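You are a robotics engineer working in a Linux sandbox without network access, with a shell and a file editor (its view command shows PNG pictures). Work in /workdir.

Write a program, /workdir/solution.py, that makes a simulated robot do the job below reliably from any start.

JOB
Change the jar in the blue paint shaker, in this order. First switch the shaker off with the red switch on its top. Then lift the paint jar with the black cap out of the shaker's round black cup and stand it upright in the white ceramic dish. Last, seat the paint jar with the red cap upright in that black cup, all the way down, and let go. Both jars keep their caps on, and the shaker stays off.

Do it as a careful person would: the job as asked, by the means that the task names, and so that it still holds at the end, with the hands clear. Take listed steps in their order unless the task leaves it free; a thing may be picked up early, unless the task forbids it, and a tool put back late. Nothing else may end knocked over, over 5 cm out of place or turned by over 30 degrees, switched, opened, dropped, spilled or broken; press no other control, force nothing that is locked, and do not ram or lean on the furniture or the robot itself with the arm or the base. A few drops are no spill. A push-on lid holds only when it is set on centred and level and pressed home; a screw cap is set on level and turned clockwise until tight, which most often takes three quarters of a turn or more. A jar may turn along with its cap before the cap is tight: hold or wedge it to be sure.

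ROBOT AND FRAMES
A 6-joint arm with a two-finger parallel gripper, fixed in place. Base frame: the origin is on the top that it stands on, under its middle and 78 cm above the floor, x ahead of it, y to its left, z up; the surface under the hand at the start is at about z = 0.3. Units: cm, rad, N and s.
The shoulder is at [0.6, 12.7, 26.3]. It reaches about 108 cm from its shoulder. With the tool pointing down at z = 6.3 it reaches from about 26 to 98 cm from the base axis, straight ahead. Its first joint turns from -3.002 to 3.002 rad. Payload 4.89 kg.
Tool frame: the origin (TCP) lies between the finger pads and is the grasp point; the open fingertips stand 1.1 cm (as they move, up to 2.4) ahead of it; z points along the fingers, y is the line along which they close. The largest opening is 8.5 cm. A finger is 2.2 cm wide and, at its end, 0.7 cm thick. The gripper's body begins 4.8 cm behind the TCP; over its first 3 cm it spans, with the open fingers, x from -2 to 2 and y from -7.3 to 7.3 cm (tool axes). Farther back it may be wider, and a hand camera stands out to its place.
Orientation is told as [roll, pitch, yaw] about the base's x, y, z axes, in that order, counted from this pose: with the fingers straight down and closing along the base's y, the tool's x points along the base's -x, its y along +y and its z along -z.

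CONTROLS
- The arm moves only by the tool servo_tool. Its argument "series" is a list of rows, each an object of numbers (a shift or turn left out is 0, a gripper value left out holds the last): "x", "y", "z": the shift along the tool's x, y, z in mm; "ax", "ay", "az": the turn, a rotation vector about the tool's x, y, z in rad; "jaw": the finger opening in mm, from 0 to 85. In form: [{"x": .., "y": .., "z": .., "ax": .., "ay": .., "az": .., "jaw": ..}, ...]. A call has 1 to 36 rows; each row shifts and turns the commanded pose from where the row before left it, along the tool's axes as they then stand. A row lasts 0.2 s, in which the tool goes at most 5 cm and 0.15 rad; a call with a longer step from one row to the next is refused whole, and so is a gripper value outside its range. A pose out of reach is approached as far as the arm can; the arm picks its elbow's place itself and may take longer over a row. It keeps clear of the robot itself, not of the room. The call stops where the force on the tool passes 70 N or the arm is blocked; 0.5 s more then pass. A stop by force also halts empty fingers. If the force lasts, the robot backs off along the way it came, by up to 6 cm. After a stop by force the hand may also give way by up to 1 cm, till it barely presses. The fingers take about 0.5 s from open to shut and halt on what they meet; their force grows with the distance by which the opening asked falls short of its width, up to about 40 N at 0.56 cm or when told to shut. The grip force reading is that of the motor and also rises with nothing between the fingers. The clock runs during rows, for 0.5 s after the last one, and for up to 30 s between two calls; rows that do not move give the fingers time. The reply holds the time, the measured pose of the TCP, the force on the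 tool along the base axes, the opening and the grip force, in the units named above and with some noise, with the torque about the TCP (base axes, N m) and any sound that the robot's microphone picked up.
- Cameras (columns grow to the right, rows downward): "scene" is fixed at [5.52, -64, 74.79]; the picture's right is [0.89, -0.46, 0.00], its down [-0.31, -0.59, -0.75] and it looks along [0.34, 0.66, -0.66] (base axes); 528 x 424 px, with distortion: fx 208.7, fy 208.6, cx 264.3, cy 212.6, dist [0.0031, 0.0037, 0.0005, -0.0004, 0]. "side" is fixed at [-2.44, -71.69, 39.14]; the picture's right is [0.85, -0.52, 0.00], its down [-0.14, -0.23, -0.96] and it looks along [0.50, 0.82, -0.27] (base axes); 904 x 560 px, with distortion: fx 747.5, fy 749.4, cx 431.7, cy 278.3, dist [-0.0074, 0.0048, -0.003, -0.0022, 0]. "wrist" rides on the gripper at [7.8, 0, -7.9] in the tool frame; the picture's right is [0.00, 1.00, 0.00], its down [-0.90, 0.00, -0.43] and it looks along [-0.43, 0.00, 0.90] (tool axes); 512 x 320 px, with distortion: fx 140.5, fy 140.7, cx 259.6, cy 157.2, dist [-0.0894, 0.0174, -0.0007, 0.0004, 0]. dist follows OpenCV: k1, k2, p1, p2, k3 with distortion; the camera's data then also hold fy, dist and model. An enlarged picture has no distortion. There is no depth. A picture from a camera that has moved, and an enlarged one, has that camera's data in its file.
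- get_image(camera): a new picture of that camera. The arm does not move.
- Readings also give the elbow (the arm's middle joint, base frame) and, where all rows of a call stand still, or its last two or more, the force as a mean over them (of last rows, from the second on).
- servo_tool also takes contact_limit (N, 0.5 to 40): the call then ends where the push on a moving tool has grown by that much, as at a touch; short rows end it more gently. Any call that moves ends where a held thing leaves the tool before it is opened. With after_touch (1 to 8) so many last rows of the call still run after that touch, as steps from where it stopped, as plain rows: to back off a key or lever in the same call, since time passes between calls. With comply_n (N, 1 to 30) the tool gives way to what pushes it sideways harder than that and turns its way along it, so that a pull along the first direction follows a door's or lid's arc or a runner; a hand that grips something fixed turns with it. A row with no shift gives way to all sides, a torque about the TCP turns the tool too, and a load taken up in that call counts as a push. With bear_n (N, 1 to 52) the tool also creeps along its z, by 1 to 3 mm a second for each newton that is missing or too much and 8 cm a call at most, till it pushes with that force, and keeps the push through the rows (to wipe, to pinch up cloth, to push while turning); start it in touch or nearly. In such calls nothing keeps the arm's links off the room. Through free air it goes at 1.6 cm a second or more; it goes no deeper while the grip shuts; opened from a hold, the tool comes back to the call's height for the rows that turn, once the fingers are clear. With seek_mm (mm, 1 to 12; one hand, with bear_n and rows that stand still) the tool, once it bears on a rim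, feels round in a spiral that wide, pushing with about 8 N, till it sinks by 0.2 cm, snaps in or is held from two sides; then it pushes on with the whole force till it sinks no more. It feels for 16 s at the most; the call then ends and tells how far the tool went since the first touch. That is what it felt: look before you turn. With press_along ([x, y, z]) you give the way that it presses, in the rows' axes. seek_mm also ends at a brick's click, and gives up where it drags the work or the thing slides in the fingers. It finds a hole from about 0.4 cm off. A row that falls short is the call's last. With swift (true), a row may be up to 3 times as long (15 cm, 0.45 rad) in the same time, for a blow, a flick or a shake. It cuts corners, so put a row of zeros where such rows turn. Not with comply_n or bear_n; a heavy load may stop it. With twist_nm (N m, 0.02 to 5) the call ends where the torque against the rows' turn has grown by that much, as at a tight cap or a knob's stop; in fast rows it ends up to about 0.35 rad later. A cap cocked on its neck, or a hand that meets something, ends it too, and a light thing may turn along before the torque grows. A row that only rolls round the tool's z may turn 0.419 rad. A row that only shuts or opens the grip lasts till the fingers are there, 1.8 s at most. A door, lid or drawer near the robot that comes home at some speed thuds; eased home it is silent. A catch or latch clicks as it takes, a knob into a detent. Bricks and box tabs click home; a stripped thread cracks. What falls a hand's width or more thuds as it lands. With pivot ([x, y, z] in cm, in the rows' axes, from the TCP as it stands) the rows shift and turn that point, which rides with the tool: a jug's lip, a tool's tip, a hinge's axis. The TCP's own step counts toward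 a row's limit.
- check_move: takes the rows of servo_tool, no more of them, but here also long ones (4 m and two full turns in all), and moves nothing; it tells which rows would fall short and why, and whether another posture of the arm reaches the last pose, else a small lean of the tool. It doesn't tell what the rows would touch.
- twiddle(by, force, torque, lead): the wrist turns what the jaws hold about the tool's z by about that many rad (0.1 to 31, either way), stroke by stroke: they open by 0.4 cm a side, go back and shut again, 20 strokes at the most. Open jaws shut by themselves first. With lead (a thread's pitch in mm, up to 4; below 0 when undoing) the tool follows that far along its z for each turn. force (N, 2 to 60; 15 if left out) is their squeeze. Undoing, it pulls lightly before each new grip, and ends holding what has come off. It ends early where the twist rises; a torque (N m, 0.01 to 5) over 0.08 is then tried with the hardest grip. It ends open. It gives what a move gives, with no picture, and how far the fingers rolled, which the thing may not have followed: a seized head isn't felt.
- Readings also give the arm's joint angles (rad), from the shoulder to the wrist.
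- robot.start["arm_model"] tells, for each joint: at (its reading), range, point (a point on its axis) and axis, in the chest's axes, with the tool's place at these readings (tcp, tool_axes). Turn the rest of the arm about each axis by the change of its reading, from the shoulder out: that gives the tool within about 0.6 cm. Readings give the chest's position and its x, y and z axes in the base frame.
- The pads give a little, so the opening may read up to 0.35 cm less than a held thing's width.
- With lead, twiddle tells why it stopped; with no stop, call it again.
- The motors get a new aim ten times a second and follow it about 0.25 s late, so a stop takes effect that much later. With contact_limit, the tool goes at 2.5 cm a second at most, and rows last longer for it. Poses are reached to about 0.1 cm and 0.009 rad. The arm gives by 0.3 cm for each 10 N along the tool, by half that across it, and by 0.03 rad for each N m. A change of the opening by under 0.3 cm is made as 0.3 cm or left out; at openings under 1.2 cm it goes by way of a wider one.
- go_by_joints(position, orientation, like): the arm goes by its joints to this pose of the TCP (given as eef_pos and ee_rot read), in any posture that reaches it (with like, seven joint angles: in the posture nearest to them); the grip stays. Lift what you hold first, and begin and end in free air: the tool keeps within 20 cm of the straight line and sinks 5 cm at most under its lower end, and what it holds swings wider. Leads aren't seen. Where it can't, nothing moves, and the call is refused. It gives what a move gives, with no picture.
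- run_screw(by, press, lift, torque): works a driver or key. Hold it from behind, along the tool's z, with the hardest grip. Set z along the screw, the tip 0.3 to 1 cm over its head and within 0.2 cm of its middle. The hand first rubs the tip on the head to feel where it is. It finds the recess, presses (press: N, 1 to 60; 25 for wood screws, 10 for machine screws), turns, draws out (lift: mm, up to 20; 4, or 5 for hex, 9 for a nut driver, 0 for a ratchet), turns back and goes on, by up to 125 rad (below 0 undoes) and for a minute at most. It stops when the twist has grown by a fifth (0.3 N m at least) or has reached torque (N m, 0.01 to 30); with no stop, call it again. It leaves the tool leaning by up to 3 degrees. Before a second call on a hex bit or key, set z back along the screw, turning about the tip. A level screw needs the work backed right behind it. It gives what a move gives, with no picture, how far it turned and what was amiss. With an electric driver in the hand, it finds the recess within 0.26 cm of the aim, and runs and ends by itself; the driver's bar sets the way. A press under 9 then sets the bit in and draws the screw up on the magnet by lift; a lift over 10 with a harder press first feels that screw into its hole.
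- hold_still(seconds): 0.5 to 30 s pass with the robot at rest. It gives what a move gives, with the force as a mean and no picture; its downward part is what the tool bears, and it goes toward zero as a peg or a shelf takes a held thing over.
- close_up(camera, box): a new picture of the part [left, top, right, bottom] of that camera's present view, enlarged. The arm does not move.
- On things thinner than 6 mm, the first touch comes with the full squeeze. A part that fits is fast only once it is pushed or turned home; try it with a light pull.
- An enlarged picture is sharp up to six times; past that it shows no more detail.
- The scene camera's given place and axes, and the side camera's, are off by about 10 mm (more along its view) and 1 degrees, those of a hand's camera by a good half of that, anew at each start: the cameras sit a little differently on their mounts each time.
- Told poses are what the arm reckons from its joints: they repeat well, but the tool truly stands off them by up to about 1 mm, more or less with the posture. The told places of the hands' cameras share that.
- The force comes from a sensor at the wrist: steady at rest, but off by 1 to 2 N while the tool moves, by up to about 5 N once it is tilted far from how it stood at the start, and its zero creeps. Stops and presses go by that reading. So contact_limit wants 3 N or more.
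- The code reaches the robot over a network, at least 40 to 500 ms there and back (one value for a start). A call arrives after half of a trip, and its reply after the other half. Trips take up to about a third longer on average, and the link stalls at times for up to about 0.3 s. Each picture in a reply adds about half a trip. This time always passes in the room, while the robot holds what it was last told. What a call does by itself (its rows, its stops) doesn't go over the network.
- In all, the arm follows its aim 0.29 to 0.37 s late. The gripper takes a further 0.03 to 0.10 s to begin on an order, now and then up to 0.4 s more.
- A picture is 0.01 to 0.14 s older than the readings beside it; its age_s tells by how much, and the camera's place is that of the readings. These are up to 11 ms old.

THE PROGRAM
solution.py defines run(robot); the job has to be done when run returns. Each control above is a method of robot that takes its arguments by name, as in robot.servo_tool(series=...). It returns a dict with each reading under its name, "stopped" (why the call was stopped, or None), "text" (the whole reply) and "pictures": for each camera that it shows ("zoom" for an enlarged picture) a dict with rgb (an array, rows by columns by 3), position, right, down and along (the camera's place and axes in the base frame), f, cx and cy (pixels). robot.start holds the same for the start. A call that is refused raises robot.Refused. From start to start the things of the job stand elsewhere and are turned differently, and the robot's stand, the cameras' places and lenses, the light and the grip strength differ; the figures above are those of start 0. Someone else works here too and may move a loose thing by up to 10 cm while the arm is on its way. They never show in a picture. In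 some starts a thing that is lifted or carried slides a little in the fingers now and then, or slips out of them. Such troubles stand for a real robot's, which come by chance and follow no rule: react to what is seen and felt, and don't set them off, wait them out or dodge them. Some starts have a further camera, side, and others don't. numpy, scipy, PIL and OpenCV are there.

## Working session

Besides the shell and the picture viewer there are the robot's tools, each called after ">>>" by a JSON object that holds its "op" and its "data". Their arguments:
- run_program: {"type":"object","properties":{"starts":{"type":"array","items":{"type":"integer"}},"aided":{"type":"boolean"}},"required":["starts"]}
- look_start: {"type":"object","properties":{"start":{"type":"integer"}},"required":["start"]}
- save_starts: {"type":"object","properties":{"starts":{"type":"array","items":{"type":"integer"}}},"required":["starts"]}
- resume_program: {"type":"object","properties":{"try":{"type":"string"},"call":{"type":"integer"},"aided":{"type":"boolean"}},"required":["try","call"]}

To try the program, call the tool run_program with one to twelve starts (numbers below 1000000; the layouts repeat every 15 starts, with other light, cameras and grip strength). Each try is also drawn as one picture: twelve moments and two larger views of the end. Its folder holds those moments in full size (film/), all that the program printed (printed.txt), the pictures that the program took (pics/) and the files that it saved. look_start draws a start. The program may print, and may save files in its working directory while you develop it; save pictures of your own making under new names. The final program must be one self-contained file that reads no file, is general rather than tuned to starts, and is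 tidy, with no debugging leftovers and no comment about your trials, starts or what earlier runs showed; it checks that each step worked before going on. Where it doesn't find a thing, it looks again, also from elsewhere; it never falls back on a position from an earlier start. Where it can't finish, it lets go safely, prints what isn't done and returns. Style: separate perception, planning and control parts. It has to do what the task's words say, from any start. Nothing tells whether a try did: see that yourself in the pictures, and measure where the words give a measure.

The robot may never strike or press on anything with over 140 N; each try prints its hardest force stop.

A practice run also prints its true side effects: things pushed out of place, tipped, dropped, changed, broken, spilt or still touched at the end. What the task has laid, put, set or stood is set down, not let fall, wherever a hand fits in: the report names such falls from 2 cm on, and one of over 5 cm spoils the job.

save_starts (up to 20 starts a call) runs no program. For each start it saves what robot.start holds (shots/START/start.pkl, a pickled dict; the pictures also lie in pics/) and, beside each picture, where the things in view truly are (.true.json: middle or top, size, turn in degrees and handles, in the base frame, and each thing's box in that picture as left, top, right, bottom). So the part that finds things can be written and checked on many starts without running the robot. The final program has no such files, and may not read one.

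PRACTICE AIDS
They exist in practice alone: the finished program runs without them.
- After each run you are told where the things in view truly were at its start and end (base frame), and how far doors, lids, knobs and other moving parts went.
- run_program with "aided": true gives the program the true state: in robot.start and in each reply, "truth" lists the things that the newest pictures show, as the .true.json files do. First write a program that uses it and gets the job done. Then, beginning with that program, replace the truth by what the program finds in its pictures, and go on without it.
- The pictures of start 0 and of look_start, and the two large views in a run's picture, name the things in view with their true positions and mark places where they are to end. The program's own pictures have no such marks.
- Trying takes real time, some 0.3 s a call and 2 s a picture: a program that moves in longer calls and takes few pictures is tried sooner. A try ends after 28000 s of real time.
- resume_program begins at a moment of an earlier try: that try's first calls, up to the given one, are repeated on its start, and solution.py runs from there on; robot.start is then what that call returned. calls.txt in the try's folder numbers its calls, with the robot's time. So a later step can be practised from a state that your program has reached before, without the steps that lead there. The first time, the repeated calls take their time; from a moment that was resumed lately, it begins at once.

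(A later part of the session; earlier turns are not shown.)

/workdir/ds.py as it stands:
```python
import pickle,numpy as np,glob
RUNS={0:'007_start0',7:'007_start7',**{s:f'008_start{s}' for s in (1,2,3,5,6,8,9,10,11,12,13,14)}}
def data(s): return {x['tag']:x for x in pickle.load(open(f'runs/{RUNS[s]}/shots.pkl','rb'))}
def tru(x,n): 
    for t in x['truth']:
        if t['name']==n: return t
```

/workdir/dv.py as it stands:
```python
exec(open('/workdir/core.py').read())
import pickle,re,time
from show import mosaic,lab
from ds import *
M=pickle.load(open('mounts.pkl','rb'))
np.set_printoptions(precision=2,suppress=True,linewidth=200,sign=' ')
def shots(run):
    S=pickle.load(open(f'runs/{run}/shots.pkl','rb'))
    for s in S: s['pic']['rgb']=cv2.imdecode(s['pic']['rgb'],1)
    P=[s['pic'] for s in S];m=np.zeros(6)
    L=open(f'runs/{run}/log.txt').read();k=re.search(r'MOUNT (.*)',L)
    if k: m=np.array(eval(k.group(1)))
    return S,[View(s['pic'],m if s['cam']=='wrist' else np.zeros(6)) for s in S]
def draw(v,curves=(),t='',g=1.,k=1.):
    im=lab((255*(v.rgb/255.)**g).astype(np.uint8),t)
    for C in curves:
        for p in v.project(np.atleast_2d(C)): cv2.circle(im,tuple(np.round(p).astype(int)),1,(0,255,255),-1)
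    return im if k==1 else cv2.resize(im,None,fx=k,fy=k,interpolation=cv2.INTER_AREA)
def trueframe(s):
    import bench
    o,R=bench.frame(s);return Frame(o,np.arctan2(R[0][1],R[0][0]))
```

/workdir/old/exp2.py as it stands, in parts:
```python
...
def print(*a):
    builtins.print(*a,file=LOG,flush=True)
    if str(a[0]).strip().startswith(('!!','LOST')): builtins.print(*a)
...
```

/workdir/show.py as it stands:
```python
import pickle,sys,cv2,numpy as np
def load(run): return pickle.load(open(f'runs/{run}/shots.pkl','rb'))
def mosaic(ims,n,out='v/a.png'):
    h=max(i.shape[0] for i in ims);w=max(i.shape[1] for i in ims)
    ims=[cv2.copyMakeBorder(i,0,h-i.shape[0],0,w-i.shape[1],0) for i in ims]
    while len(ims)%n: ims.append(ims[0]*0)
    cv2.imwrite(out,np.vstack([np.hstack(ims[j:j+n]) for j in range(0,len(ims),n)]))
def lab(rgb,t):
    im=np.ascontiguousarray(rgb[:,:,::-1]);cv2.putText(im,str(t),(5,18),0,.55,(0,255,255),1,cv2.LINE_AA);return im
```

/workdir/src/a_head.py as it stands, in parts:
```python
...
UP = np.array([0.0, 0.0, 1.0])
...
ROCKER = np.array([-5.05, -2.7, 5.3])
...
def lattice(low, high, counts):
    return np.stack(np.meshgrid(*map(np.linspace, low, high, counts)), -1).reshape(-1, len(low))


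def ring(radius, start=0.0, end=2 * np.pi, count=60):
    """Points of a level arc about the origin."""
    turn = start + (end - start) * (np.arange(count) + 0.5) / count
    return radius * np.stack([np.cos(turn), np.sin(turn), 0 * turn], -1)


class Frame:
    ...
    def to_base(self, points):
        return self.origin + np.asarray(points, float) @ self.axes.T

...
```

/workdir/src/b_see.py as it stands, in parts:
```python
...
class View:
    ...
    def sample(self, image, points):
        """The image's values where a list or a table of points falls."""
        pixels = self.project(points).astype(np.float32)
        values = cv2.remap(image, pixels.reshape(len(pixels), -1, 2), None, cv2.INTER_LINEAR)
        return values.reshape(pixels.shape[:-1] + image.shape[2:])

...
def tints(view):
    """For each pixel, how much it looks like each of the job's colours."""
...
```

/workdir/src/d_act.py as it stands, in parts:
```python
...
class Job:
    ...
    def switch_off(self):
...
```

>>> {"op": "run_program", "data": {"starts": [27,28,29,30,32,36,37,39,40,41,42,44], "aided": true}}

```text
start 27: the program ran to its end; ended at 175 s after 101 calls; force stops 0; side effects: none; picture: runs/013_start27/film.png
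truly, at the start (base frame, cm): paint shaker switch middle [74.0, 17.9, 5.1], turned to 14.0 degrees (shut -14.0, open 14.0); black paint jar middle [75.6, 23.1, 7.8], turned -113.0 degrees; thinner dish middle [21.2, -29.5, 1.2], turned 75.0 degrees; red paint jar middle [53.7, -15.5, 2.5], turned -45.0 degrees; shaker well top [75.5, 23.1, 5.6], turned -110.0 degrees; boom extension middle [62.6, 13.8, 5.0], slid to 0.0 (shut 0.0, open 15.0); boom middle [65.7, 10.7, 4.9], turned to 0.0 degrees (shut 0.0, open 45.0); pin drill middle [59.7, 4.8, 0.7], turned -45.0 degrees; cocktail stick middle [54.7, -2.2, 0.4], turned -45.0 degrees; red paint jar cap middle [53.7, -15.5, 4.5], turned -45.0 degrees; rear left wheel middle [41.2, -4.7, 2.5], turned to -0.0 degrees (shut 0.0, open 360.0); model fire axe middle [53.0, 11.6, 0.4], turned -45.0 degrees; wooden block middle [58.7, 17.7, 2.3], turned -45.0 degrees; model fire axe middle [52.1, 11.8, 0.4], turned -45.0 degrees; model fire axe middle [49.9, 11.9, 0.4], turned -45.0 degrees; model fire axe middle [48.9, 12.0, 0.4], turned -45.0 degrees
truly, at the end (base frame, cm): paint shaker switch middle [74.0, 17.9, 5.1], turned to -14.0 degrees (shut -14.0, open 14.0); black paint jar middle [21.6, -29.6, 2.6], turned -156.0 degrees; thinner dish middle [21.2, -29.5, 1.2], turned 75.0 degrees; red paint jar middle [75.5, 23.4, 7.8], turned 92.0 degrees; shaker well top [75.4, 23.5, 5.6], turned 153.0 degrees; red paint jar cap middle [75.5, 23.4, 9.8], turned 92.0 degrees; shaker cup middle [75.4, 23.5, 6.1], turned to 109277.5 degrees (shut 0.0, open 360.0); paint shaker middle [74.5, 22.2, 2.4], turned -45.0 degrees; bench lamp plug middle [90.0, 22.2, 15.0], turned -45.0 degrees; paint shaker plug middle [73.0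, 39.1, 15.0], turned -45.0 degrees; paint shaker cord middle [72.2, 35.9, 3.7]; model ladder middle [70.2, 14.4, 0.5], turned -44.0 degrees; bench lamp cord middle [89.6, 18.9, 3.6]; boom middle [65.7, 10.7, 4.9], turned to 0.0 degrees (shut 0.0, open 45.0); boom extension middle [62.6, 13.8, 5.0], slid to 0.0 (shut 0.0, open 15.0); model ladder middle [69.0, 12.5, 0.5], turned -43.0 degrees
truly, parts that move: paint shaker switch turns from -14 (shut) to 14 (open) degrees: 14 at the start, -14 to 14 on the way, -14 at the end; boom extension slides from 0 (shut) to 150 (open) mm: 0 at the start, 0 to 0 on the way, 0 at the end; boom turns from 0 (shut) to 45 (open) degrees: 0 at the start, 0 to 0 on the way, 0 at the end; rear left wheel turns from 0 (shut) to 360 (open) degrees: -0 at the start, -0 to -0 on the way, -0 at the end; shaker cup turns from 0 (shut) to 360 (open) degrees: 96755.4 at the start, 96755.4 to 109278 on the way, 109278 at the end; front left wheel turns from 0 (shut) to 360 (open) degrees: -0 at the start, -0 to -0 on the way, -0 at the end
Done.

start 28: the program ran to its end; ended at 235 s after 218 calls; force stops 0; side effects: none; picture: runs/013_start28/film.png
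truly, at the start (base frame, cm): paint shaker switch middle [74.0, 17.9, 5.1], turned to 14.0 degrees (shut -14.0, open 14.0); black paint jar middle [75.7, 23.0, 7.8], turned -95.0 degrees; thinner dish middle [48.5, -42.4, 1.2], turned 125.0 degrees; red paint jar middle [53.7, -15.5, 2.5], turned -45.0 degrees; shaker well top [75.6, 23.1, 5.6], turned -92.0 degrees; red paint jar cap middle [53.7, -15.5, 4.5], turned -45.0 degrees; rear left wheel middle [41.2, -4.7, 2.5], turned to -0.0 degrees (shut 0.0, open 360.0); model fire truck middle [34.6, 6.4, 4.4], turned -44.0 degrees; pin drill middle [59.7, 4.8, 0.7], turned -45.0 degrees; model fire axe middle [52.1, 11.8, 0.4], turned -45.0 degrees; model fire axe middle [53.0, 11.6, 0.4], turned -45.0 degrees; boom rest middle [27.2, 13.6, 7.5], turned -44.0 degrees; boom middle [65.7, 10.7, 4.9], turned to 0.0 degrees (shut 0.0, open 45.0); boom extension middle [62.6, 13.8, 5.0], slid to 0.0 (shut 0.0, open 15.0); wax tin middle [59.1, -30.0, 0.8], turned -45.0 degrees; rinsing jar middle [75.0, -12.7, 4.3], turned -45.0 degrees
truly, at the end (base frame, cm): paint shaker switch middle [74.0, 17.9, 5.1], turned to -14.0 degrees (shut -14.0, open 14.0); black paint jar middle [48.3, -42.2, 2.6], turned 160.0 degrees; thinner dish middle [48.5, -42.4, 1.2], turned 125.0 degrees; red paint jar middle [75.8, 23.2, 7.8], turned 82.0 degrees; shaker well top [75.8, 23.0, 5.6], turned -65.0 degrees; red paint jar cap middle [75.8, 23.2, 9.8], turned 82.0 degrees; shaker cup middle [75.8, 23.0, 6.1], turned to 277540.3 degrees (shut 0.0, open 360.0); paint shaker middle [74.6, 22.2, 2.4], turned -45.0 degrees; bench lamp plug middle [90.0, 22.2, 15.0], turned -45.0 degrees; paint shaker plug middle [73.0, 39.1,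 15.0], turned -45.0 degrees; paint shaker cord middle [72.2, 35.9, 3.7]; model ladder middle [70.2, 14.4, 0.5], turned -44.0 degrees; bench lamp cord middle [89.6, 18.9, 3.6]; boom middle [65.7, 10.7, 4.9], turned to 0.0 degrees (shut 0.0, open 45.0); boom extension middle [62.6, 13.8, 5.0], slid to 0.0 (shut 0.0, open 15.0); model ladder middle [69.0, 12.5, 0.5], turned -43.0 degrees
truly, parts that move: paint shaker switch turns from -14 (shut) to 14 (open) degrees: 14 at the start, -14 to 14 on the way, -14 at the end; rear left wheel turns from 0 (shut) to 360 (open) degrees: -0 at the start, -0 to -0 on the way, -0 at the end; boom turns from 0 (shut) to 45 (open) degrees: 0 at the start, 0 to 0 on the way, 0 at the end; boom extension slides from 0 (shut) to 150 (open) mm: 0 at the start, 0 to 0 on the way, 0 at the end; shaker cup turns from 0 (shut) to 360 (open) degrees: 69935.4 at the start, 69935.4 to 277546 on the way, 277540 at the end; rear right wheel turns from 0 (shut) to 360 (open) degrees: -0 at the start, -0 to -0 on the way, -0 at the end; top drawer unit drawer slides from 0 (shut) to 455 (open) mm: 0 at the start, 0 to 0 on the way, 0 at the end
Trying to switch the shaker off: the shaker is not to be seen.
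Done.

start 29: the program ran to its end; ended at 167 s after 124 calls; force stops 0; side effects: none; picture: runs/013_start29/film.png
truly, at the start (base frame, cm): paint shaker switch middle [40.3, -65.0, 5.1], turned to 14.0 degrees (shut -14.0, open 14.0); black paint jar middle [43.3, -69.9, 7.8], turned 20.0 degrees; thinner dish middle [39.5, 5.1, 1.2], turned -3.0 degrees; red paint jar middle [31.0, -27.0, 2.5], turned 180.0 degrees; shaker well top [43.3, -69.9, 5.6], turned 22.0 degrees; stirring stick middle [19.2, -57.5, 6.8], turned -176.0 degrees; stirring stick middle [18.0, -57.7, 6.6], turned 180.0 degrees; stirring stick middle [16.8, -57.5, 6.8], turned 176.0 degrees; styrene strip middle [4.9, -70.6, 23.2], turned 179.0 degrees; top left parts cabinet drawer middle [3.1, -71.7, 24.8], slid to 0.0 (shut 0.0, open 12.5); boom turntable middle [30.5, -54.0, 3.0], turned 180.0 degrees; rinsing jar middle [18.0, -44.0, 4.3], turned -180.0 degrees; boom middle [41.1, -54.0, 4.9], turned to 0.0 degrees (shut 0.0, open 45.0); styrene strip middle [1.3, -70.6, 23.2], turned -178.0 degrees; brush pot middle [18.0, -56.0, 4.3], turned -180.0 degrees; wooden stand middle [30.5, -54.0, 1.4], turned -180.0 degrees
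truly, at the end (base frame, cm): paint shaker switch middle [40.3, -65.0, 5.1], turned to -14.0 degrees (shut -14.0, open 14.0); black paint jar middle [39.6, 5.2, 2.6], turned 61.0 degrees; thinner dish middle [39.5, 5.1, 1.2], turned -3.0 degrees; red paint jar middle [43.0, -70.2, 7.8], turned 115.0 degrees; shaker well top [43.0, -70.3, 5.6], turned -87.0 degrees; red paint jar cap middle [43.0, -70.2, 9.8], turned 115.0 degrees; shaker cup middle [43.0, -70.3, 6.1], turned to 163172.6 degrees (shut 0.0, open 360.0); paint shaker middle [43.0, -68.4, 2.4], turned -180.0 degrees; bench lamp plug middle [32.0, -79.3, 15.0], turned 180.0 degrees; paint shaker plug middle [56.0, -79.3, 15.0], turned 180.0 degrees; paint shaker cord middle [54.3, -76.4, 3.7]; model ladder middle [40.5, -59.8, 0.5], turned -179.0 degrees; bench lamp cord middle [30.0, -76.7, 3.6]; boom middle [41.1, -54.0, 4.9], turned to 0.0 degrees (shut 0.0, open 45.0); boom extension middle [45.5, -54.0, 5.0], slid to 0.0 (shut 0.0, open 15.0); model ladder middle [40.0, -57.6, 0.5], turned -178.0 degrees
truly, parts that move: paint shaker switch turns from -14 (shut) to 14 (open) degrees: 14 at the start, -14 to 14 on the way, -14 at the end; top left parts cabinet drawer slides from 0 (shut) to 125 (open) mm: 0 at the start, 0 to 0 on the way, 0 at the end; boom turns from 0 (shut) to 45 (open) degrees: 0 at the start, 0 to 0 on the way, 0 at the end; rear left wheel turns from 0 (shut) to 360 (open) degrees: -0 at the start, -0 to -0 on the way, -0 at the end; rear right wheel turns from 0 (shut) to 360 (open) degrees: -0 at the start, -0 to -0 on the way, -0 at the end; front left wheel turns from 0 (shut) to 360 (open) degrees: -0 at the start, -0 to -0 on the way, -0 at the end; front right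 wheel turns from 0 (shut) to 360 (open) degrees: -0 at the start, -0 to -0 on the way, -0 at the end; boom extension slides from 0 (shut) to 150 (open) mm: 0 at the start, 0 to 0 on the way, 0 at the end
Done.

start 30: the program ran to its end; ended at 145 s after 95 calls; force stops 0; side effects: none; picture: runs/013_start30/film.png
truly, at the start (base frame, cm): paint shaker switch middle [74.0, 17.9, 5.1], turned to 14.0 degrees (shut -14.0, open 14.0); black paint jar middle [75.5, 23.6, 7.8], turned 120.0 degrees; thinner dish middle [36.6, -21.7, 1.3], turned -142.0 degrees; red paint jar middle [53.7, -15.5, 2.5], turned -45.0 degrees; shaker well top [75.5, 23.6, 5.6], turned 123.0 degrees; red paint jar cap middle [53.7, -15.5, 4.5], turned -45.0 degrees; wax tin middle [59.1, -30.0, 0.8], turned -45.0 degrees; rear left wheel middle [41.2, -4.7, 2.5], turned to -0.0 degrees (shut 0.0, open 360.0); cocktail stick middle [54.7, -2.2, 0.4], turned -45.0 degrees; mixing cup middle [73.6, -28.3, 2.1], turned -45.0 degrees; rinsing jar middle [75.0, -12.7, 4.3], turned -45.0 degrees; cement brush middle [71.2, -43.5, 0.3], turned -47.0 degrees; pin drill middle [59.7, 4.8, 0.7], turned -45.0 degrees; mixing cup middle [80.3, -31.4, 2.1], turned -45.0 degrees; wide paint brush middle [73.7, -41.1, 0.4], turned -41.0 degrees; fine paint brush middle [75.9, -38.8, 0.3], turned -44.0 degrees
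truly, at the end (base frame, cm): paint shaker switch middle [74.0, 17.9, 5.1], turned to -14.0 degrees (shut -14.0, open 14.0); black paint jar middle [36.3, -21.8, 2.6], turned -32.0 degrees; thinner dish middle [36.6, -21.7, 1.2], turned -142.0 degrees; red paint jar middle [75.6, 23.6, 7.8], turned 92.0 degrees; shaker well top [75.7, 23.7, 5.6], turned 84.0 degrees; red paint jar cap middle [75.6, 23.6, 9.8], turned 92.0 degrees; shaker cup middle [75.7, 23.7, 6.1], turned to 94449.1 degrees (shut 0.0, open 360.0); paint shaker middle [74.5, 22.2, 2.4], turned -45.0 degrees; bench lamp plug middle [90.0, 22.2, 15.0], turned -45.0 degrees; paint shaker plug middle [73.0, 39.1, 15.0], turned -45.0 degrees; paint shaker cord middle [72.2, 35.9, 3.7]; model ladder middle [70.2, 14.4, 0.5], turned -44.0 degrees; bench lamp cord middle [89.6, 18.9, 3.6]; boom middle [65.7, 10.7, 4.9], turned to 0.0 degrees (shut 0.0, open 45.0); boom extension middle [62.6, 13.8, 5.0], slid to 0.0 (shut 0.0, open 15.0); model ladder middle [69.0, 12.5, 0.5], turned -43.0 degrees
truly, parts that move: paint shaker switch turns from -14 (shut) to 14 (open) degrees: 14 at the start, -14 to 14 on the way, -14 at the end; rear left wheel turns from 0 (shut) to 360 (open) degrees: -0 at the start, -0 to -0 on the way, -0 at the end; shaker cup turns from 0 (shut) to 360 (open) degrees: 83129.4 at the start, 83129.4 to 94449.2 on the way, 94449.1 at the end; boom turns from 0 (shut) to 45 (open) degrees: 0 at the start, 0 to 0 on the way, 0 at the end; boom extension slides from 0 (shut) to 150 (open) mm: 0 at the start, 0 to 0 on the way, 0 at the end
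Done.

start 32: the program ran to its end; ended at 128 s after 96 calls; force stops 0; side effects: none; picture: runs/013_start32/film.png
truly, at the start (base frame, cm): paint shaker switch middle [40.3, -65.0, 5.1], turned to 14.0 degrees (shut -14.0, open 14.0); black paint jar middle [42.9, -69.7, 7.8], turned 111.0 degrees; thinner dish middle [54.0, 3.5, 1.2], turned -119.0 degrees; red paint jar middle [31.0, -27.0, 2.5], turned 180.0 degrees; shaker well top [42.9, -69.7, 5.6], turned 113.0 degrees; red paint jar cap middle [31.0, -27.0, 4.5], turned 180.0 degrees; rear left wheel middle [47.5, -25.8, 2.5], turned to -0.0 degrees (shut 0.0, open 360.0); cocktail stick middle [39.8, -37.1, 0.4], turned 180.0 degrees; putty stick middle [46.5, -37.6, 0.5], turned 180.0 degrees; pin drill middle [41.2, -45.7, 0.7], turned 180.0 degrees; boom middle [41.1, -54.0, 4.9], turned to 0.0 degrees (shut 0.0, open 45.0); boom extension middle [45.5, -54.0, 5.0], slid to 0.0 (shut 0.0, open 15.0); model fire axe middle [50.7, -45.7, 0.4], turned 180.0 degrees; rinsing jar middle [18.0, -44.0, 4.3], turned -180.0 degrees; model fire axe middle [51.5, -45.2, 0.4], turned 180.0 degrees; model fire axe middle [53.1, -43.7, 0.4], turned 180.0 degrees
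truly, at the end (base frame, cm): paint shaker switch middle [40.3, -65.0, 5.1], turned to -14.0 degrees (shut -14.0, open 14.0); black paint jar middle [53.8, 3.4, 2.6], turned -176.0 degrees; thinner dish middle [54.0, 3.5, 1.2], turned -119.0 degrees; red paint jar middle [42.9, -69.8, 7.8], turned 114.0 degrees; shaker well top [42.8, -69.8, 5.6], turned 136.0 degrees; red paint jar cap middle [42.9, -69.8, 9.8], turned 114.0 degrees; shaker cup middle [42.8, -69.8, 6.1], turned to 84915.9 degrees (shut 0.0, open 360.0); paint shaker middle [43.0, -68.4, 2.4], turned 180.0 degrees; bench lamp plug middle [32.0, -79.3, 15.0], turned 180.0 degrees; paint shaker plug middle [56.0, -79.3, 15.0], turned 180.0 degrees; model ladder middle [40.5, -59.8, 0.5], turned -179.0 degrees; paint shaker cord middle [54.3, -76.4, 3.7]; bench lamp cord middle [30.0, -76.7, 3.6]; boom middle [41.1, -54.0, 4.9], turned to 0.0 degrees (shut 0.0, open 45.0); boom extension middle [45.5, -54.0, 5.0], slid to 0.0 (shut 0.0, open 15.0); model ladder middle [40.0, -57.6, 0.5], turned -178.0 degrees
truly, parts that move: paint shaker switch turns from -14 (shut) to 14 (open) degrees: 14 at the start, -14 to 14 on the way, -14 at the end; rear left wheel turns from 0 (shut) to 360 (open) degrees: -0 at the start, -0 to -0 on the way, -0 at the end; boom turns from 0 (shut) to 45 (open) degrees: 0 at the start, 0 to 0 on the way, 0 at the end; boom extension slides from 0 (shut) to 150 (open) mm: 0 at the start, 0 to 0 on the way, 0 at the end; shaker cup turns from 0 (shut) to 360 (open) degrees: 71375.4 at the start, 71375.4 to 84915.9 on the way, 84915.9 at the end; front left wheel turns from 0 (shut) to 360 (open) degrees: -0 at the start, -0 to -0 on the way, -0 at the end; front right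 wheel turns from 0 (shut) to 360 (open) degrees: -0 at the start, -0 to -0 on the way, -0 at the end
Done.

start 36: the program ran to its end; ended at 508 s after 509 calls; force stops 0; side effects: none; picture: runs/013_start36/film.png
truly, at the start (base frame, cm): paint shaker switch middle [74.0, 17.9, 5.1], turned to 14.0 degrees (shut -14.0, open 14.0); black paint jar middle [75.7, 23.0, 7.8], turned -95.0 degrees; thinner dish middle [23.0, -28.9, 1.2], turned 52.0 degrees; red paint jar middle [53.7, -15.6, 2.5], turned -45.0 degrees; shaker well top [75.6, 23.0, 5.6], turned -92.0 degrees; red paint jar cap middle [53.7, -15.6, 4.5], turned -45.0 degrees; cocktail stick middle [54.7, -2.2, 0.4], turned -45.0 degrees; boom middle [65.7, 10.7, 4.9], turned to 0.0 degrees (shut 0.0, open 45.0); rear left wheel middle [41.2, -4.7, 2.5], turned to -0.0 degrees (shut 0.0, open 360.0); boom extension middle [62.6, 13.8, 5.0], slid to 0.0 (shut 0.0, open 15.0); pin drill middle [59.7, 4.8, 0.7], turned -45.0 degrees; boom turntable middle [73.2, 3.2, 3.0], turned -45.0 degrees; rinsing jar middle [75.0, -12.7, 4.3], turned -45.0 degrees; model fire axe middle [53.0, 11.6, 0.4], turned -45.0 degrees; model fire axe middle [52.1, 11.8, 0.4], turned -45.0 degrees; wooden stand middle [73.2, 3.2, 1.4], turned -45.0 degrees
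truly, at the end (base frame, cm): paint shaker switch middle [74.0, 17.9, 5.1], turned to 14.0 degrees (shut -14.0, open 14.0); black paint jar middle [76.1, 23.4, 7.8], turned 84.0 degrees; thinner dish middle [23.0, -28.9, 1.2], turned 52.0 degrees; red paint jar middle [53.7, -15.6, 2.5], turned -45.0 degrees; shaker well top [76.0, 23.3, 5.6], turned -4.0 degrees; mixing cup middle [73.5, -28.3, 2.1], turned -45.0 degrees; rinsing jar middle [75.0, -12.7, 4.3], turned -45.0 degrees; mixing cup middle [80.3, -31.5, 2.1], turned -45.0 degrees; scrap dish middle [87.0, -24.7, 1.4], turned -45.0 degrees; wax tin middle [59.0, -30.1, 0.8], turned -45.0 degrees; fine paint brush middle [75.9, -38.8, 0.3], turned -44.0 degrees; red paint jar cap middle [53.7, -15.6, 4.5], turned -45.0 degrees; stirring stick middle [85.3, -4.0, 6.8], turned -49.0 degrees; wide paint brush middle [73.7, -41.1, 0.4], turned -41.0 degrees; stirring stick middle [84.6, -3.0, 6.6], turned -45.0 degrees; stirring stick middle [83.7, -2.4, 6.8], turned -41.0 degrees
truly, parts that move: paint shaker switch turns from -14 (shut) to 14 (open) degrees: 14 at the start, 14 to 14 on the way, 14 at the end; boom turns from 0 (shut) to 45 (open) degrees: 0 at the start, 0 to 0 on the way, 0 at the end; rear left wheel turns from 0 (shut) to 360 (open) degrees: -0 at the start, -0 to -0 on the way, -0 at the end; boom extension slides from 0 (shut) to 150 (open) mm: 0 at the start, 0 to 0 on the way, 0 at the end; shaker cup turns from 0 (shut) to 360 (open) degrees: 92183.4 at the start, 92183.4 to 853907 on the way, 853907 at the end
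Trying to switch the shaker off: the shaker is not to be seen.
Trying to switch the shaker off: the shaker is not to be seen.
Trying to switch the shaker off: the shaker is not to be seen.
Trying to switch the shaker off: the shaker is not to be seen.
Trying to switch the shaker off: the shaker is not to be seen.
Not done: switch the shaker off; stand the black jar in the dish; seat the red jar in the cup.

start 37: the program ran to its end; ended at 134 s after 110 calls; force stops 0; side effects: none; picture: runs/013_start37/film.png
truly, at the start (base frame, cm): paint shaker switch middle [70.5, 21.5, 5.1], turned to 14.0 degrees (shut -14.0, open 14.0); black paint jar middle [72.1, 27.2, 7.8], turned 86.0 degrees; thinner dish middle [20.2, -27.8, 1.2], turned 127.0 degrees; red paint jar middle [50.2, -12.0, 2.5], turned -45.0 degrees; shaker well top [72.1, 27.2, 5.6], turned 88.0 degrees; boom extension middle [59.1, 17.3, 5.0], slid to 0.0 (shut 0.0, open 15.0); boom middle [62.2, 14.2, 4.9], turned to 0.0 degrees (shut 0.0, open 45.0); rear left wheel middle [37.7, -1.2, 2.5], turned to -0.0 degrees (shut 0.0, open 360.0); cocktail stick middle [51.2, 1.4, 0.4], turned -45.0 degrees; pin drill middle [56.2, 8.4, 0.7], turned -45.0 degrees; model fire axe middle [49.5, 15.1, 0.4], turned -45.0 degrees; model fire axe middle [48.5, 15.4, 0.4], turned -45.0 degrees; model fire axe middle [46.3, 15.4, 0.4], turned -45.0 degrees; model fire axe middle [45.4, 15.5, 0.4], turned -45.0 degrees; red paint jar cap middle [50.2, -12.0, 4.5], turned -45.0 degrees; wooden block middle [55.1, 21.2, 2.3], turned -45.0 degrees
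truly, at the end (base frame, cm): paint shaker switch middle [70.5, 21.4, 5.1], turned to -14.0 degrees (shut -14.0, open 14.0); black paint jar middle [20.6, -27.9, 2.6], turned -30.0 degrees; thinner dish middle [20.2, -27.8, 1.2], turned 127.0 degrees; red paint jar middle [71.9, 26.7, 7.8], turned 42.0 degrees; shaker well top [71.9, 26.7, 5.6], turned -134.0 degrees; red paint jar cap middle [71.9, 26.7, 9.8], turned 42.0 degrees; shaker cup middle [71.9, 26.7, 6.1], turned to 92790.5 degrees (shut 0.0, open 360.0); paint shaker middle [71.0, 25.8, 2.4], turned -45.0 degrees; bench lamp plug middle [86.5, 25.7, 15.0], turned -45.0 degrees; paint shaker plug middle [69.5, 42.7, 15.0], turned -45.0 degrees; model ladder middle [66.7, 17.9, 0.5], turned -44.0 degrees; paint shaker cord middle [68.6, 39.5, 3.7]; boom middle [62.2, 14.2, 4.9], turned to 0.0 degrees (shut 0.0, open 45.0); boom extension middle [59.1, 17.3, 5.0], slid to 0.0 (shut 0.0, open 15.0); bench lamp cord middle [86.1, 22.4, 3.6]; model ladder middle [65.5, 16.0, 0.5], turned -43.0 degrees
truly, parts that move: paint shaker switch turns from -14 (shut) to 14 (open) degrees: 14 at the start, -14 to 14 on the way, -14 at the end; boom extension slides from 0 (shut) to 150 (open) mm: 0 at the start, 0 to 0 on the way, 0 at the end; boom turns from 0 (shut) to 45 (open) degrees: 0 at the start, 0 to 0 on the way, 0 at the end; rear left wheel turns from 0 (shut) to 360 (open) degrees: -0 at the start, -0 to -0 on the way, -0 at the end; shaker cup turns from 0 (shut) to 360 (open) degrees: 74849.4 at the start, 74849.4 to 92790.5 on the way, 92790.5 at the end
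Done.

start 39: the program ran to its end; ended at 388 s after 460 calls; force stops 0; side effects: none; picture: runs/013_start39/film.png
truly, at the start (base frame, cm): paint shaker switch middle [74.0, 17.9, 5.1], turned to 14.0 degrees (shut -14.0, open 14.0); black paint jar middle [75.9, 23.2, 7.8], turned -39.0 degrees; thinner dish middle [38.3, -44.3, 1.2], turned 115.0 degrees; red paint jar middle [53.7, -15.5, 2.5], turned -45.0 degrees; shaker well top [75.9, 23.2, 5.6], turned -37.0 degrees; boom rest middle [27.2, 13.6, 7.5], turned -44.0 degrees; model fire truck middle [34.6, 6.4, 4.4], turned -44.0 degrees; truck cab middle [21.8, 18.7, 6.1], turned -44.0 degrees; rear left wheel middle [41.2, -4.7, 2.5], turned to -0.0 degrees (shut 0.0, open 360.0); front left wheel middle [20.6, 14.1, 2.5], turned to -0.0 degrees (shut 0.0, open 360.0); headlight bezel middle [46.2, 21.1, 0.6], turned -30.0 degrees; model fire axe middle [52.1, 11.8, 0.4], turned -45.0 degrees; magnifier head middle [13.0, 29.7, 47.4], turned to -0.0 degrees (shut -15.0, open 60.0); model fire axe middle [53.0, 11.6, 0.4], turned -45.0 degrees; chrome bumper middle [42.8, 28.1, 1.7], turned 48.0 degrees; paper towel middle [41.5, 26.8, 0.3], its own corners [[24.7, 28.5, 0.3], [44.3, 10.3, 0.7], [58.6, 24.8, 0.3], [38.5, 43.6, 0.3]], 100% lying open
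truly, at the end (base frame, cm): paint shaker switch middle [74.0, 17.9, 5.1], turned to 14.0 degrees (shut -14.0, open 14.0); black paint jar middle [75.9, 23.0, 7.8], turned -12.0 degrees; thinner dish middle [38.3, -44.3, 1.2], turned 115.0 degrees; red paint jar middle [53.7, -15.5, 2.5], turned -45.0 degrees; shaker well top [75.7, 23.1, 5.6], turned -76.0 degrees; mixing cup middle [73.6, -28.3, 2.1], turned -45.0 degrees; rinsing jar middle [75.0, -12.7, 4.3], turned -45.0 degrees; mixing cup middle [80.3, -31.4, 2.1], turned -45.0 degrees; scrap dish middle [87.0, -24.7, 1.4], turned -45.0 degrees; wax tin middle [59.1, -30.0, 0.8], turned -45.0 degrees; sprue offcut middle [87.7, -23.5, 0.5], turned -25.0 degrees; fine paint brush middle [75.9, -38.8, 0.3], turned -44.0 degrees; red paint jar cap middle [53.7, -15.5, 4.5], turned -45.0 degrees; stirring stick middle [85.3, -4.0, 6.8], turned -49.0 degrees; wide paint brush middle [73.7, -41.1, 0.4], turned -41.0 degrees; stirring stick middle [84.7, -3.0, 6.6], turned -45.0 degrees
truly, parts that move: paint shaker switch turns from -14 (shut) to 14 (open) degrees: 14 at the start, 14 to 14 on the way, 14 at the end; rear left wheel turns from 0 (shut) to 360 (open) degrees: -0 at the start, -0 to -0 on the way, -0 at the end; front left wheel turns from 0 (shut) to 360 (open) degrees: -0 at the start, -0 to -0 on the way, -0 at the end; magnifier head turns from -15 (shut) to 60 (open) degrees: -0 at the start, -0 to -0 on the way, -0 at the end
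Trying to switch the shaker off: the shaker is not to be seen.
Trying to switch the shaker off: the shaker is not to be seen.
Trying to switch the shaker off: the shaker is not to be seen.
Trying to switch the shaker off: the shaker is not to be seen.
Trying to switch the shaker off: the shaker is not to be seen.
Not done: switch the shaker off; stand the black jar in the dish; seat the red jar in the cup.

start 40: the program ran to its end; ended at 165 s after 98 calls; force stops 0; side effects: none; picture: runs/013_start40/film.png
truly, at the start (base frame, cm): paint shaker switch middle [40.3, -65.0, 5.1], turned to 14.0 degrees (shut -14.0, open 14.0); black paint jar middle [42.7, -70.0, 7.8], turned -179.0 degrees; thinner dish middle [48.9, 1.9, 1.2], turned 20.0 degrees; red paint jar middle [31.0, -27.0, 2.5], turned 180.0 degrees; shaker well top [42.7, -70.0, 5.6], turned -177.0 degrees; styrene strip middle [4.9, -70.6, 23.2], turned 179.0 degrees; top left parts cabinet drawer middle [3.1, -71.7, 24.8], slid to 0.0 (shut 0.0, open 12.5); styrene strip middle [1.3, -70.6, 23.2], turned -178.0 degrees; styrene rod middle [-4.8, -70.7, 23.5], turned 179.0 degrees; top second parts cabinet drawer middle [-6.6, -71.7, 24.8], slid to 0.0 (shut 0.0, open 12.5); styrene rod middle [-8.4, -70.6, 23.5], turned -178.0 degrees; second left parts cabinet drawer middle [3.1, -71.7, 17.5], slid to 0.0 (shut 0.0, open 12.5); styrene strip middle [4.9, -70.6, 15.9], turned 179.0 degrees; styrene strip middle [1.3, -70.6, 15.9], turned -178.0 degrees; stirring stick middle [16.8, -57.5, 6.8], turned 176.0 degrees; rinsing jar middle [18.0, -44.0, 4.3], turned -180.0 degrees
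truly, at the end (base frame, cm): paint shaker switch middle [40.3, -65.0, 5.1], turned to -14.0 degrees (shut -14.0, open 14.0); black paint jar middle [48.9, 1.9, 2.6], turned -105.0 degrees; thinner dish middle [48.9, 1.9, 1.2], turned 20.0 degrees; red paint jar middle [42.7, -69.9, 7.8], turned 74.0 degrees; shaker well top [42.7, -70.1, 5.6], turned -162.0 degrees; red paint jar cap middle [42.7, -69.9, 9.8], turned 74.0 degrees; shaker cup middle [42.7, -70.1, 6.1], turned to 104058.1 degrees (shut 0.0, open 360.0); paint shaker middle [43.0, -68.4, 2.4], turned -180.0 degrees; bench lamp plug middle [32.0, -79.3, 15.0], turned 180.0 degrees; paint shaker plug middle [56.0, -79.3, 15.0], turned 180.0 degrees; paint shaker cord middle [54.3, -76.4, 3.7]; model ladder middle [40.5, -59.8, 0.5], turned -179.0 degrees; bench lamp cord middle [30.0, -76.7, 3.6]; boom middle [41.1, -54.0, 4.9], turned to 0.0 degrees (shut 0.0, open 45.0); boom extension middle [45.5, -54.0, 5.0], slid to 0.0 (shut 0.0, open 15.0); model ladder middle [40.0, -57.6, 0.5], turned -178.0 degrees
truly, parts that move: paint shaker switch turns from -14 (shut) to 14 (open) degrees: 14 at the start, -14 to 14 on the way, -14 at the end; top left parts cabinet drawer slides from 0 (shut) to 125 (open) mm: 0 at the start, 0 to 0 on the way, 0 at the end; top second parts cabinet drawer slides from 0 (shut) to 125 (open) mm: 0 at the start, 0 to 0 on the way, 0 at the end; second left parts cabinet drawer slides from 0 (shut) to 125 (open) mm: 0 at the start, 0 to 0 on the way, 0 at the end; rear left wheel turns from 0 (shut) to 360 (open) degrees: -0 at the start, -0 to -0 on the way, -0 at the end; rear right wheel turns from 0 (shut) to 360 (open) degrees: -0 at the start, -0 to -0 on the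 way, -0 at the end; shaker cup turns from 0 (shut) to 360 (open) degrees: 91283.4 at the start, 91283.4 to 104058 on the way, 104058 at the end; boom turns from 0 (shut) to 45 (open) degrees: 0 at the start, 0 to 0 on the way, 0 at the end
Trying to seat the red jar in the cup: the cup is not to be seen.
Done.

start 41: the program ran to its end; ended at 432 s after 463 calls; force stops 0; side effects: none; picture: runs/013_start41/film.png
truly, at the start (base frame, cm): paint shaker switch middle [74.0, 17.9, 5.1], turned to 14.0 degrees (shut -14.0, open 14.0); black paint jar middle [76.0, 23.5, 7.8], turned 13.0 degrees; thinner dish middle [24.5, -22.9, 1.2], turned -128.0 degrees; red paint jar middle [53.7, -15.5, 2.5], turned -45.0 degrees; shaker well top [75.9, 23.4, 5.6], turned 15.0 degrees; red paint jar cap middle [53.7, -15.5, 4.5], turned -45.0 degrees; rinsing jar middle [75.0, -12.7, 4.3], turned -45.0 degrees; cocktail stick middle [54.7, -2.2, 0.4], turned -45.0 degrees; wax tin middle [59.1, -30.0, 0.8], turned -45.0 degrees; rear left wheel middle [41.2, -4.7, 2.5], turned to -0.0 degrees (shut 0.0, open 360.0); mixing cup middle [73.6, -28.3, 2.1], turned -45.0 degrees; pin drill middle [59.7, 4.8, 0.7], turned -45.0 degrees; boom turntable middle [73.2, 3.2, 3.0], turned -45.0 degrees; boom middle [65.7, 10.7, 4.9], turned to 0.0 degrees (shut 0.0, open 45.0); stirring stick middle [83.7, -2.3, 6.8], turned -41.0 degrees; wooden stand middle [73.2, 3.2, 1.4], turned -45.0 degrees
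truly, at the end (base frame, cm): paint shaker switch middle [74.0, 17.9, 5.1], turned to -14.0 degrees (shut -14.0, open 14.0); black paint jar middle [24.8, -22.8, 2.6], turned -118.0 degrees; thinner dish middle [24.5, -22.9, 1.2], turned -128.0 degrees; red paint jar middle [54.9, -12.3, 2.1], turned 55.0 degrees; shaker well top [75.4, 23.3, 5.6], turned -171.0 degrees; red paint jar cap middle [53.4, -11.1, 2.1], turned 55.0 degrees; cocktail stick middle [54.7, -2.2, 0.4], turned -45.0 degrees; rear left wheel middle [41.2, -4.7, 2.5], turned to -0.0 degrees (shut 0.0, open 360.0); putty stick middle [50.3, 2.9, 0.5], turned -45.0 degrees; pin drill middle [59.7, 4.8, 0.7], turned -45.0 degrees; wax tin middle [59.1, -30.0, 0.8], turned -45.0 degrees; rinsing jar middle [75.0, -12.7, 4.3], turned -45.0 degrees; boom turntable middle [73.2, 3.2, 3.0], turned -45.0 degrees; boom middle [65.7, 10.7, 4.9], turned to 0.0 degrees (shut 0.0, open 45.0); model fire axe middle [53.0, 11.6, 0.4], turned -45.0 degrees; wooden stand middle [73.2, 3.2, 1.4], turned -45.0 degrees
truly, parts that move: paint shaker switch turns from -14 (shut) to 14 (open) degrees: 14 at the start, -14 to 14 on the way, -14 at the end; rear left wheel turns from 0 (shut) to 360 (open) degrees: -0 at the start, -0 to -0 on the way, -0 at the end; boom turns from 0 (shut) to 45 (open) degrees: 0 at the start, 0 to 0 on the way, 0 at the end; shaker cup turns from 0 (shut) to 360 (open) degrees: 85667.4 at the start, 85667.4 to 97073.5 on the way, 97073.5 at the end; boom extension slides from 0 (shut) to 150 (open) mm: 0 at the start, 0 to 0 on the way, 0 at the end; front left wheel turns from 0 (shut) to 360 (open) degrees: -0 at the start, -0 to -0 on the way, -0 at the end
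Trying to seat the red jar in the cup: the jar slipped out of the fingers.
Trying to seat the red jar in the cup: the red jar is not to be seen.
Trying to seat the red jar in the cup: the red cap is not under the hand.
Trying to seat the red jar in the cup: the red jar is not to be seen.
Trying to seat the red jar in the cup: the red cap is not between the fingers.
Not done: seat the red jar in the cup.

start 42: the program ran to its end; ended at 150 s after 96 calls; force stops 0; side effects: none; picture: runs/013_start42/film.png
truly, at the start (base frame, cm): paint shaker switch middle [74.0, 17.9, 5.1], turned to 14.0 degrees (shut -14.0, open 14.0); black paint jar middle [75.5, 23.6, 7.8], turned 122.0 degrees; thinner dish middle [21.2, -29.6, 1.2], turned 75.0 degrees; red paint jar middle [53.7, -15.6, 2.5], turned -45.0 degrees; shaker well top [75.5, 23.6, 5.6], turned 124.0 degrees; magnifier head middle [13.0, 29.7, 47.4], turned to -0.0 degrees (shut -15.0, open 60.0); chrome bumper middle [42.8, 28.1, 1.7], turned 48.0 degrees; yellow paint jar cap middle [57.8, 40.9, 5.6], turned -32.0 degrees; paper towel middle [42.2, 28.9, 0.4], its own corners [[25.8, 31.9, 0.4], [43.8, 11.7, 0.4], [58.9, 25.6, 0.4], [39.8, 46.5, 0.3]], 100% lying open; paper towel middle [41.5, 26.8, 0.3], its own corners [[24.7, 28.4, 0.3], [44.3, 10.3, 0.7], [58.7, 24.8, 0.3], [38.6, 43.5, 0.3]], 100% lying open; white paint jar cap middle [53.1, 45.6, 5.6], turned -39.0 degrees; boom rest middle [27.2, 13.6, 7.5], turned -44.0 degrees; headlight bezel middle [46.2, 21.1, 0.6], turned -30.0 degrees; headlight bezel middle [48.6, 20.4, 0.6], turned -70.0 degrees; paint shaker plug middle [73.1, 39.1, 15.0], turned -45.0 degrees; cement jar cap middle [53.5, 54.9, 11.3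], turned -54.0 degrees
truly, at the end (base frame, cm): paint shaker switch middle [74.0, 17.9, 5.1], turned to -14.0 degrees (shut -14.0, open 14.0); black paint jar middle [21.6, -29.5, 2.6], turned 170.0 degrees; thinner dish middle [21.2, -29.6, 1.2], turned 75.0 degrees; red paint jar middle [75.6, 23.5, 7.8], turned 92.0 degrees; shaker well top [75.5, 23.6, 5.6], turned 119.0 degrees; red paint jar cap middle [75.6, 23.5, 9.8], turned 92.0 degrees; shaker cup middle [75.5, 23.6, 6.1], turned to 103483.9 degrees (shut 0.0, open 360.0); paint shaker middle [74.5, 22.2, 2.4], turned -45.0 degrees; bench lamp plug middle [90.0, 22.1, 15.0], turned -45.0 degrees; paint shaker plug middle [73.1, 39.1, 15.0], turned -45.0 degrees; paint shaker cord middle [72.2, 35.9, 3.7]; model ladder middle [70.2, 14.4, 0.5], turned -44.0 degrees; bench lamp cord middle [89.6, 18.9, 3.6]; boom middle [65.7, 10.7, 4.9], turned to 0.0 degrees (shut 0.0, open 45.0); boom extension middle [62.6, 13.8, 5.0], slid to 0.0 (shut 0.0, open 15.0); model ladder middle [69.0, 12.4, 0.5], turned -43.0 degrees
truly, parts that move: paint shaker switch turns from -14 (shut) to 14 (open) degrees: 14 at the start, -14 to 14 on the way, -14 at the end; magnifier head turns from -15 (shut) to 60 (open) degrees: -0 at the start, -0 to -0 on the way, -0 at the end; rear left wheel turns from 0 (shut) to 360 (open) degrees: -0 at the start, -0 to -0 on the way, -0 at the end; shaker cup turns from 0 (shut) to 360 (open) degrees: 92669.4 at the start, 92669.4 to 103484 on the way, 103484 at the end; boom turns from 0 (shut) to 45 (open) degrees: 0 at the start, 0 to 0 on the way, 0 at the end; boom extension slides from 0 (shut) to 150 (open) mm: 0 at the start, 0 to 0 on the way, 0 at the end; front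 left wheel turns from 0 (shut) to 360 (open) degrees: -0 at the start, -0 to -0 on the way, -0 at the end
Done.

start 44: the program ran to its end; ended at 200 s after 148 calls; force stops 0; side effects: none; picture: runs/013_start44/film.png
truly, at the start (base frame, cm): paint shaker switch middle [40.3, -65.0, 5.1], turned to 14.0 degrees (shut -14.0, open 14.0); black paint jar middle [42.8, -70.3, 7.8], turned -122.0 degrees; thinner dish middle [39.5, 5.1, 1.2], turned -3.0 degrees; red paint jar middle [31.0, -27.0, 2.5], turned 180.0 degrees; shaker well top [42.8, -70.3, 5.6], turned -120.0 degrees; model fire truck middle [60.1, -29.0, 4.4], turned -179.0 degrees; boom rest middle [70.3, -28.8, 7.5], turned -179.0 degrees; rear right wheel middle [47.7, -32.7, 2.5], turned to -0.0 degrees (shut 0.0, open 360.0); truck cab middle [77.8, -28.7, 6.1], turned -179.0 degrees; red paint jar cap middle [31.0, -27.0, 4.5], turned 180.0 degrees; putty stick middle [46.4, -37.6, 0.5], turned 180.0 degrees; plastic offcut middle [45.6, -38.5, 0.4], turned 180.0 degrees; ladder bracket middle [61.6, -41.4, 0.5], turned -27.0 degrees; front right wheel middle [75.6, -33.0, 2.5], turned to -0.0 degrees (shut 0.0, open 360.0); cocktail stick middle [39.8, -37.1, 0.4], turned 180.0 degrees; magnifier head middle [91.8, -30.2, 47.4], turned to -0.0 degrees (shut -15.0, open 60.0)
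truly, at the end (base frame, cm): paint shaker switch middle [40.3, -65.0, 5.1], turned to -14.0 degrees (shut -14.0, open 14.0); black paint jar middle [39.6, 4.6, 2.6], turned 137.0 degrees; thinner dish middle [39.5, 5.1, 1.2], turned -3.0 degrees; red paint jar middle [43.3, -70.0, 7.8], turned 74.0 degrees; shaker well top [43.3, -70.1, 5.6], turned -14.0 degrees; red paint jar cap middle [43.3, -70.0, 9.8], turned 74.0 degrees; shaker cup middle [43.3, -70.1, 6.1], turned to 187365.5 degrees (shut 0.0, open 360.0); paint shaker middle [43.0, -68.4, 2.4], turned -180.0 degrees; bench lamp plug middle [32.0, -79.3, 15.0], turned 180.0 degrees; paint shaker plug middle [56.0, -79.3, 15.0], turned 180.0 degrees; paint shaker cord middle [54.3, -76.4, 3.7]; model ladder middle [40.5, -59.8, 0.5], turned -179.0 degrees; boom extension middle [45.5, -54.0, 5.0], slid to 0.0 (shut 0.0, open 15.0); boom middle [41.1, -54.0, 4.9], turned to 0.0 degrees (shut 0.0, open 45.0); bench lamp cord middle [29.9, -76.7, 3.6]; model ladder middle [40.0, -57.6, 0.5], turned -178.0 degrees
truly, parts that move: paint shaker switch turns from -14 (shut) to 14 (open) degrees: 14 at the start, -14 to 14 on the way, -14 at the end; rear right wheel turns from 0 (shut) to 360 (open) degrees: -0 at the start, -0 to -0 on the way, -0 at the end; front right wheel turns from 0 (shut) to 360 (open) degrees: -0 at the start, -0 to -0 on the way, -0 at the end; magnifier head turns from -15 (shut) to 60 (open) degrees: -0 at the start, -0 to -0 on the way, -0 at the end; rear left wheel turns from 0 (shut) to 360 (open) degrees: -0 at the start, -0 to -0 on the way, -0 at the end; front left wheel turns from 0 (shut) to 360 (open) degrees: -0 at the start, -0 to -0 on the way, -0 at the end; boom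 turns from 0 (shut) to 45 (open) degrees: 0 at the start, 0 to 0 on the way, 0 at the end; boom extension slides from 0 (shut) to 150 (open) mm: 0 at the start, 0 to 0 on the way, 0 at the end
Done.
```

```bash
cd /workdir; for s in 28 36 39; do echo == $s; sed -n '/# switch_off/,$p' runs/013_start$s/log.txt | grep -v "^#" | head -7 | cut -c1-140; done; grep -h -A5 "^# travel P(.*13.50" runs/01[13]_start*/log.txt | grep -m40 fit_shaker | sed 's/.*), //' | tr -d ')' | tr '\n' ' '
cat > t19.py <<'E'
from dv import *
ims=[]
for s in (28,36,39,30):
    S,V=shots(f'013_start{s}');L=open(f'runs/013_start{s}/log.txt').read()
    n=int(re.search(r'# switch_off[\s\S]*?fit_shaker V(\d+)',L).group(1));v=V[n];f=trueframe(s)
    tint=tints(v)
    top = lattice((-6.2, -4.2, 4.7), (3.0, 4.2, 4.7), (7, 7, 1))
    parts = {"blue": top[(norm(top[:, :2], axis=1) > 2.9) & (norm(top - ROCKER, axis=1) > 1.6)],"red": ROCKER + lattice((-0.6, -0.4, 0), (0.6, 0.4, 0), (3, 2, 1)),"black": ring(1.9, count=10) + 6.5 * UP}
    print(s,{k:v.sample(tint[k],f.to_base(p)).mean().round(2) for k,p in parts.items()},np.median(v.sample(v.rgb,f.to_base(parts['blue'])),0),np.median(v.sample(v.rgb,f.to_base(parts['red'])),0))
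    ims.append(draw(v,[f.to_base(p) for p in parts.values()],str(s)))
mosaic(ims,2)
E
python t19.py
```

```text
== 28
  [27] servo 3  t 26.9 [43.64, -34.51, 17.06] F [-1.2, -0.2, -0.5] op 0.0 32.5   
  [28] servo 28  t 33.3 [71.85, 14.12, 13.24] F [0.1, 0.3, 1.0] op 0.0 31.7   
    blobs V17 arr 5.5 [74.93 20.5   4.  ] 22 -> [[72.18 21.87  4.  ]]
    fit_shaker V18 [72.18 21.87  4.  ] -> (F(75.85 23.32 44.9°), 0.0298)
    blobs V19 arr 5.5 [0. 0. 4.] 100 -> [[71.88 21.    4.  ]]
    fit_shaker V20 [71.88 21.    4.  ] -> (F(75.94 23.41 44.9°), 0)
    blobs V21 arr 5.5 [0. 0. 4.] 100 -> [[ -3.75  38.88   4.  ] [ 71.88  16.88   4.  ] [ -7.88  77.38   4.  ] [-13.38  59.5    4.  ]]
== 36
  [34] servo 3  t 34.6 [44.36, -38.57, 16.98] F [0.4, -0.3, 0.8] op 0.0 24.4   
    blobs V24 arr 5.5 [0. 0. 4.] 100 -> [[ 47.12 -28.5    4.  ] [ 48.5  -28.5    4.  ] [ 47.12 -27.12   4.  ] [ 48.5  -27.12   4.  ]]
    fit_shaker V25 [ 47.12 -28.5    4.  ] -> (F(51.69 -24.58 -127.8°), 0.000107)
    fit_shaker V26 [ 48.5 -28.5   4. ] -> (F(49.65 -23.86 -144.7°), 0.00125)
    fit_shaker V27 [ 47.12 -27.12   4.  ] -> (F(49.77 -23.80 -140.4°), 0.000921)
    fit_shaker V28 [ 48.5  -27.12   4.  ] -> (F(49.91 -23.67 -137.0°), 0.00219)
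    blobs V29 arr 5.5 [0. 0. 4.] 100 -> [[ 59.5  -35.38   4.  ] [ 48.5   -7.88   4.  ] [ 18.25 -42.25   4.  ] [ 76.    18.25   4.  ]]
== 39
  [24] servo 3  t 35.4 [45.06, -38.7, 17.0] F [-0.6, 0.3, 0.3] op 0.0 25.9   
    blobs V14 arr 5.5 [0. 0. 4.] 100 -> []
    blobs V15 arr 5.5 [0. 0. 4.] 100 -> [[ 96.62 -21.62   4.  ] [ 92.5   14.12   4.  ] [  3.12  27.88   4.  ] [ 63.62 -18.88   4.  ]]
    fit_shaker V16 [ 96.62 -21.62   4.  ] -> (F(97.18 -23.45 -78.7°), 0)
    fit_shaker V17 [92.5  14.12  4.  ] -> (F(89.74 9.59 -58.5°), 0)
    fit_shaker V18 [ 3.12 27.88  4.  ] -> (F(1.78 27.08 -82.7°), 0)
    fit_shaker V19 [ 63.62 -18.88   4.  ] -> (F(58.30 -23.97 -52.1°), 0)
0.637 0.482 0.611 0.586 0.492 0.651 0.596 0.552 0.68 0.646 0.533 0.353 0.556 0.0298 0 0.0819 0 0 0 0 0 0 0.0802 0 0.0262 0 0.0217 0.495 0.611 0.54 0.323 0.502 0.652 0.507 0.627 0.732 0.657 0.717 0.619 0.624 28 {'blue': np.float32(0.48), 'red': np.float32(0.17), 'black': np.float32(1.0)} [ 42.  50.  54.] [ 80.5  56.   44. ]
36 {'blue': np.float32(0.0), 'red': np.float32(0.0), 'black': np.float32(0.0)} [ 0.  0.  0.] [ 0.  0.  0.]
39 {'blue': np.float32(0.0), 'red': np.float32(0.0), 'black': np.float32(0.0)} [ 0.  0.  0.] [ 0.  0.  0.]
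30 {'blue': np.float32(0.6), 'red': np.float32(1.0), 'black': np.float32(0.9)} [ 61.  68.  68.] [ 169.5   62.    39.5]
```

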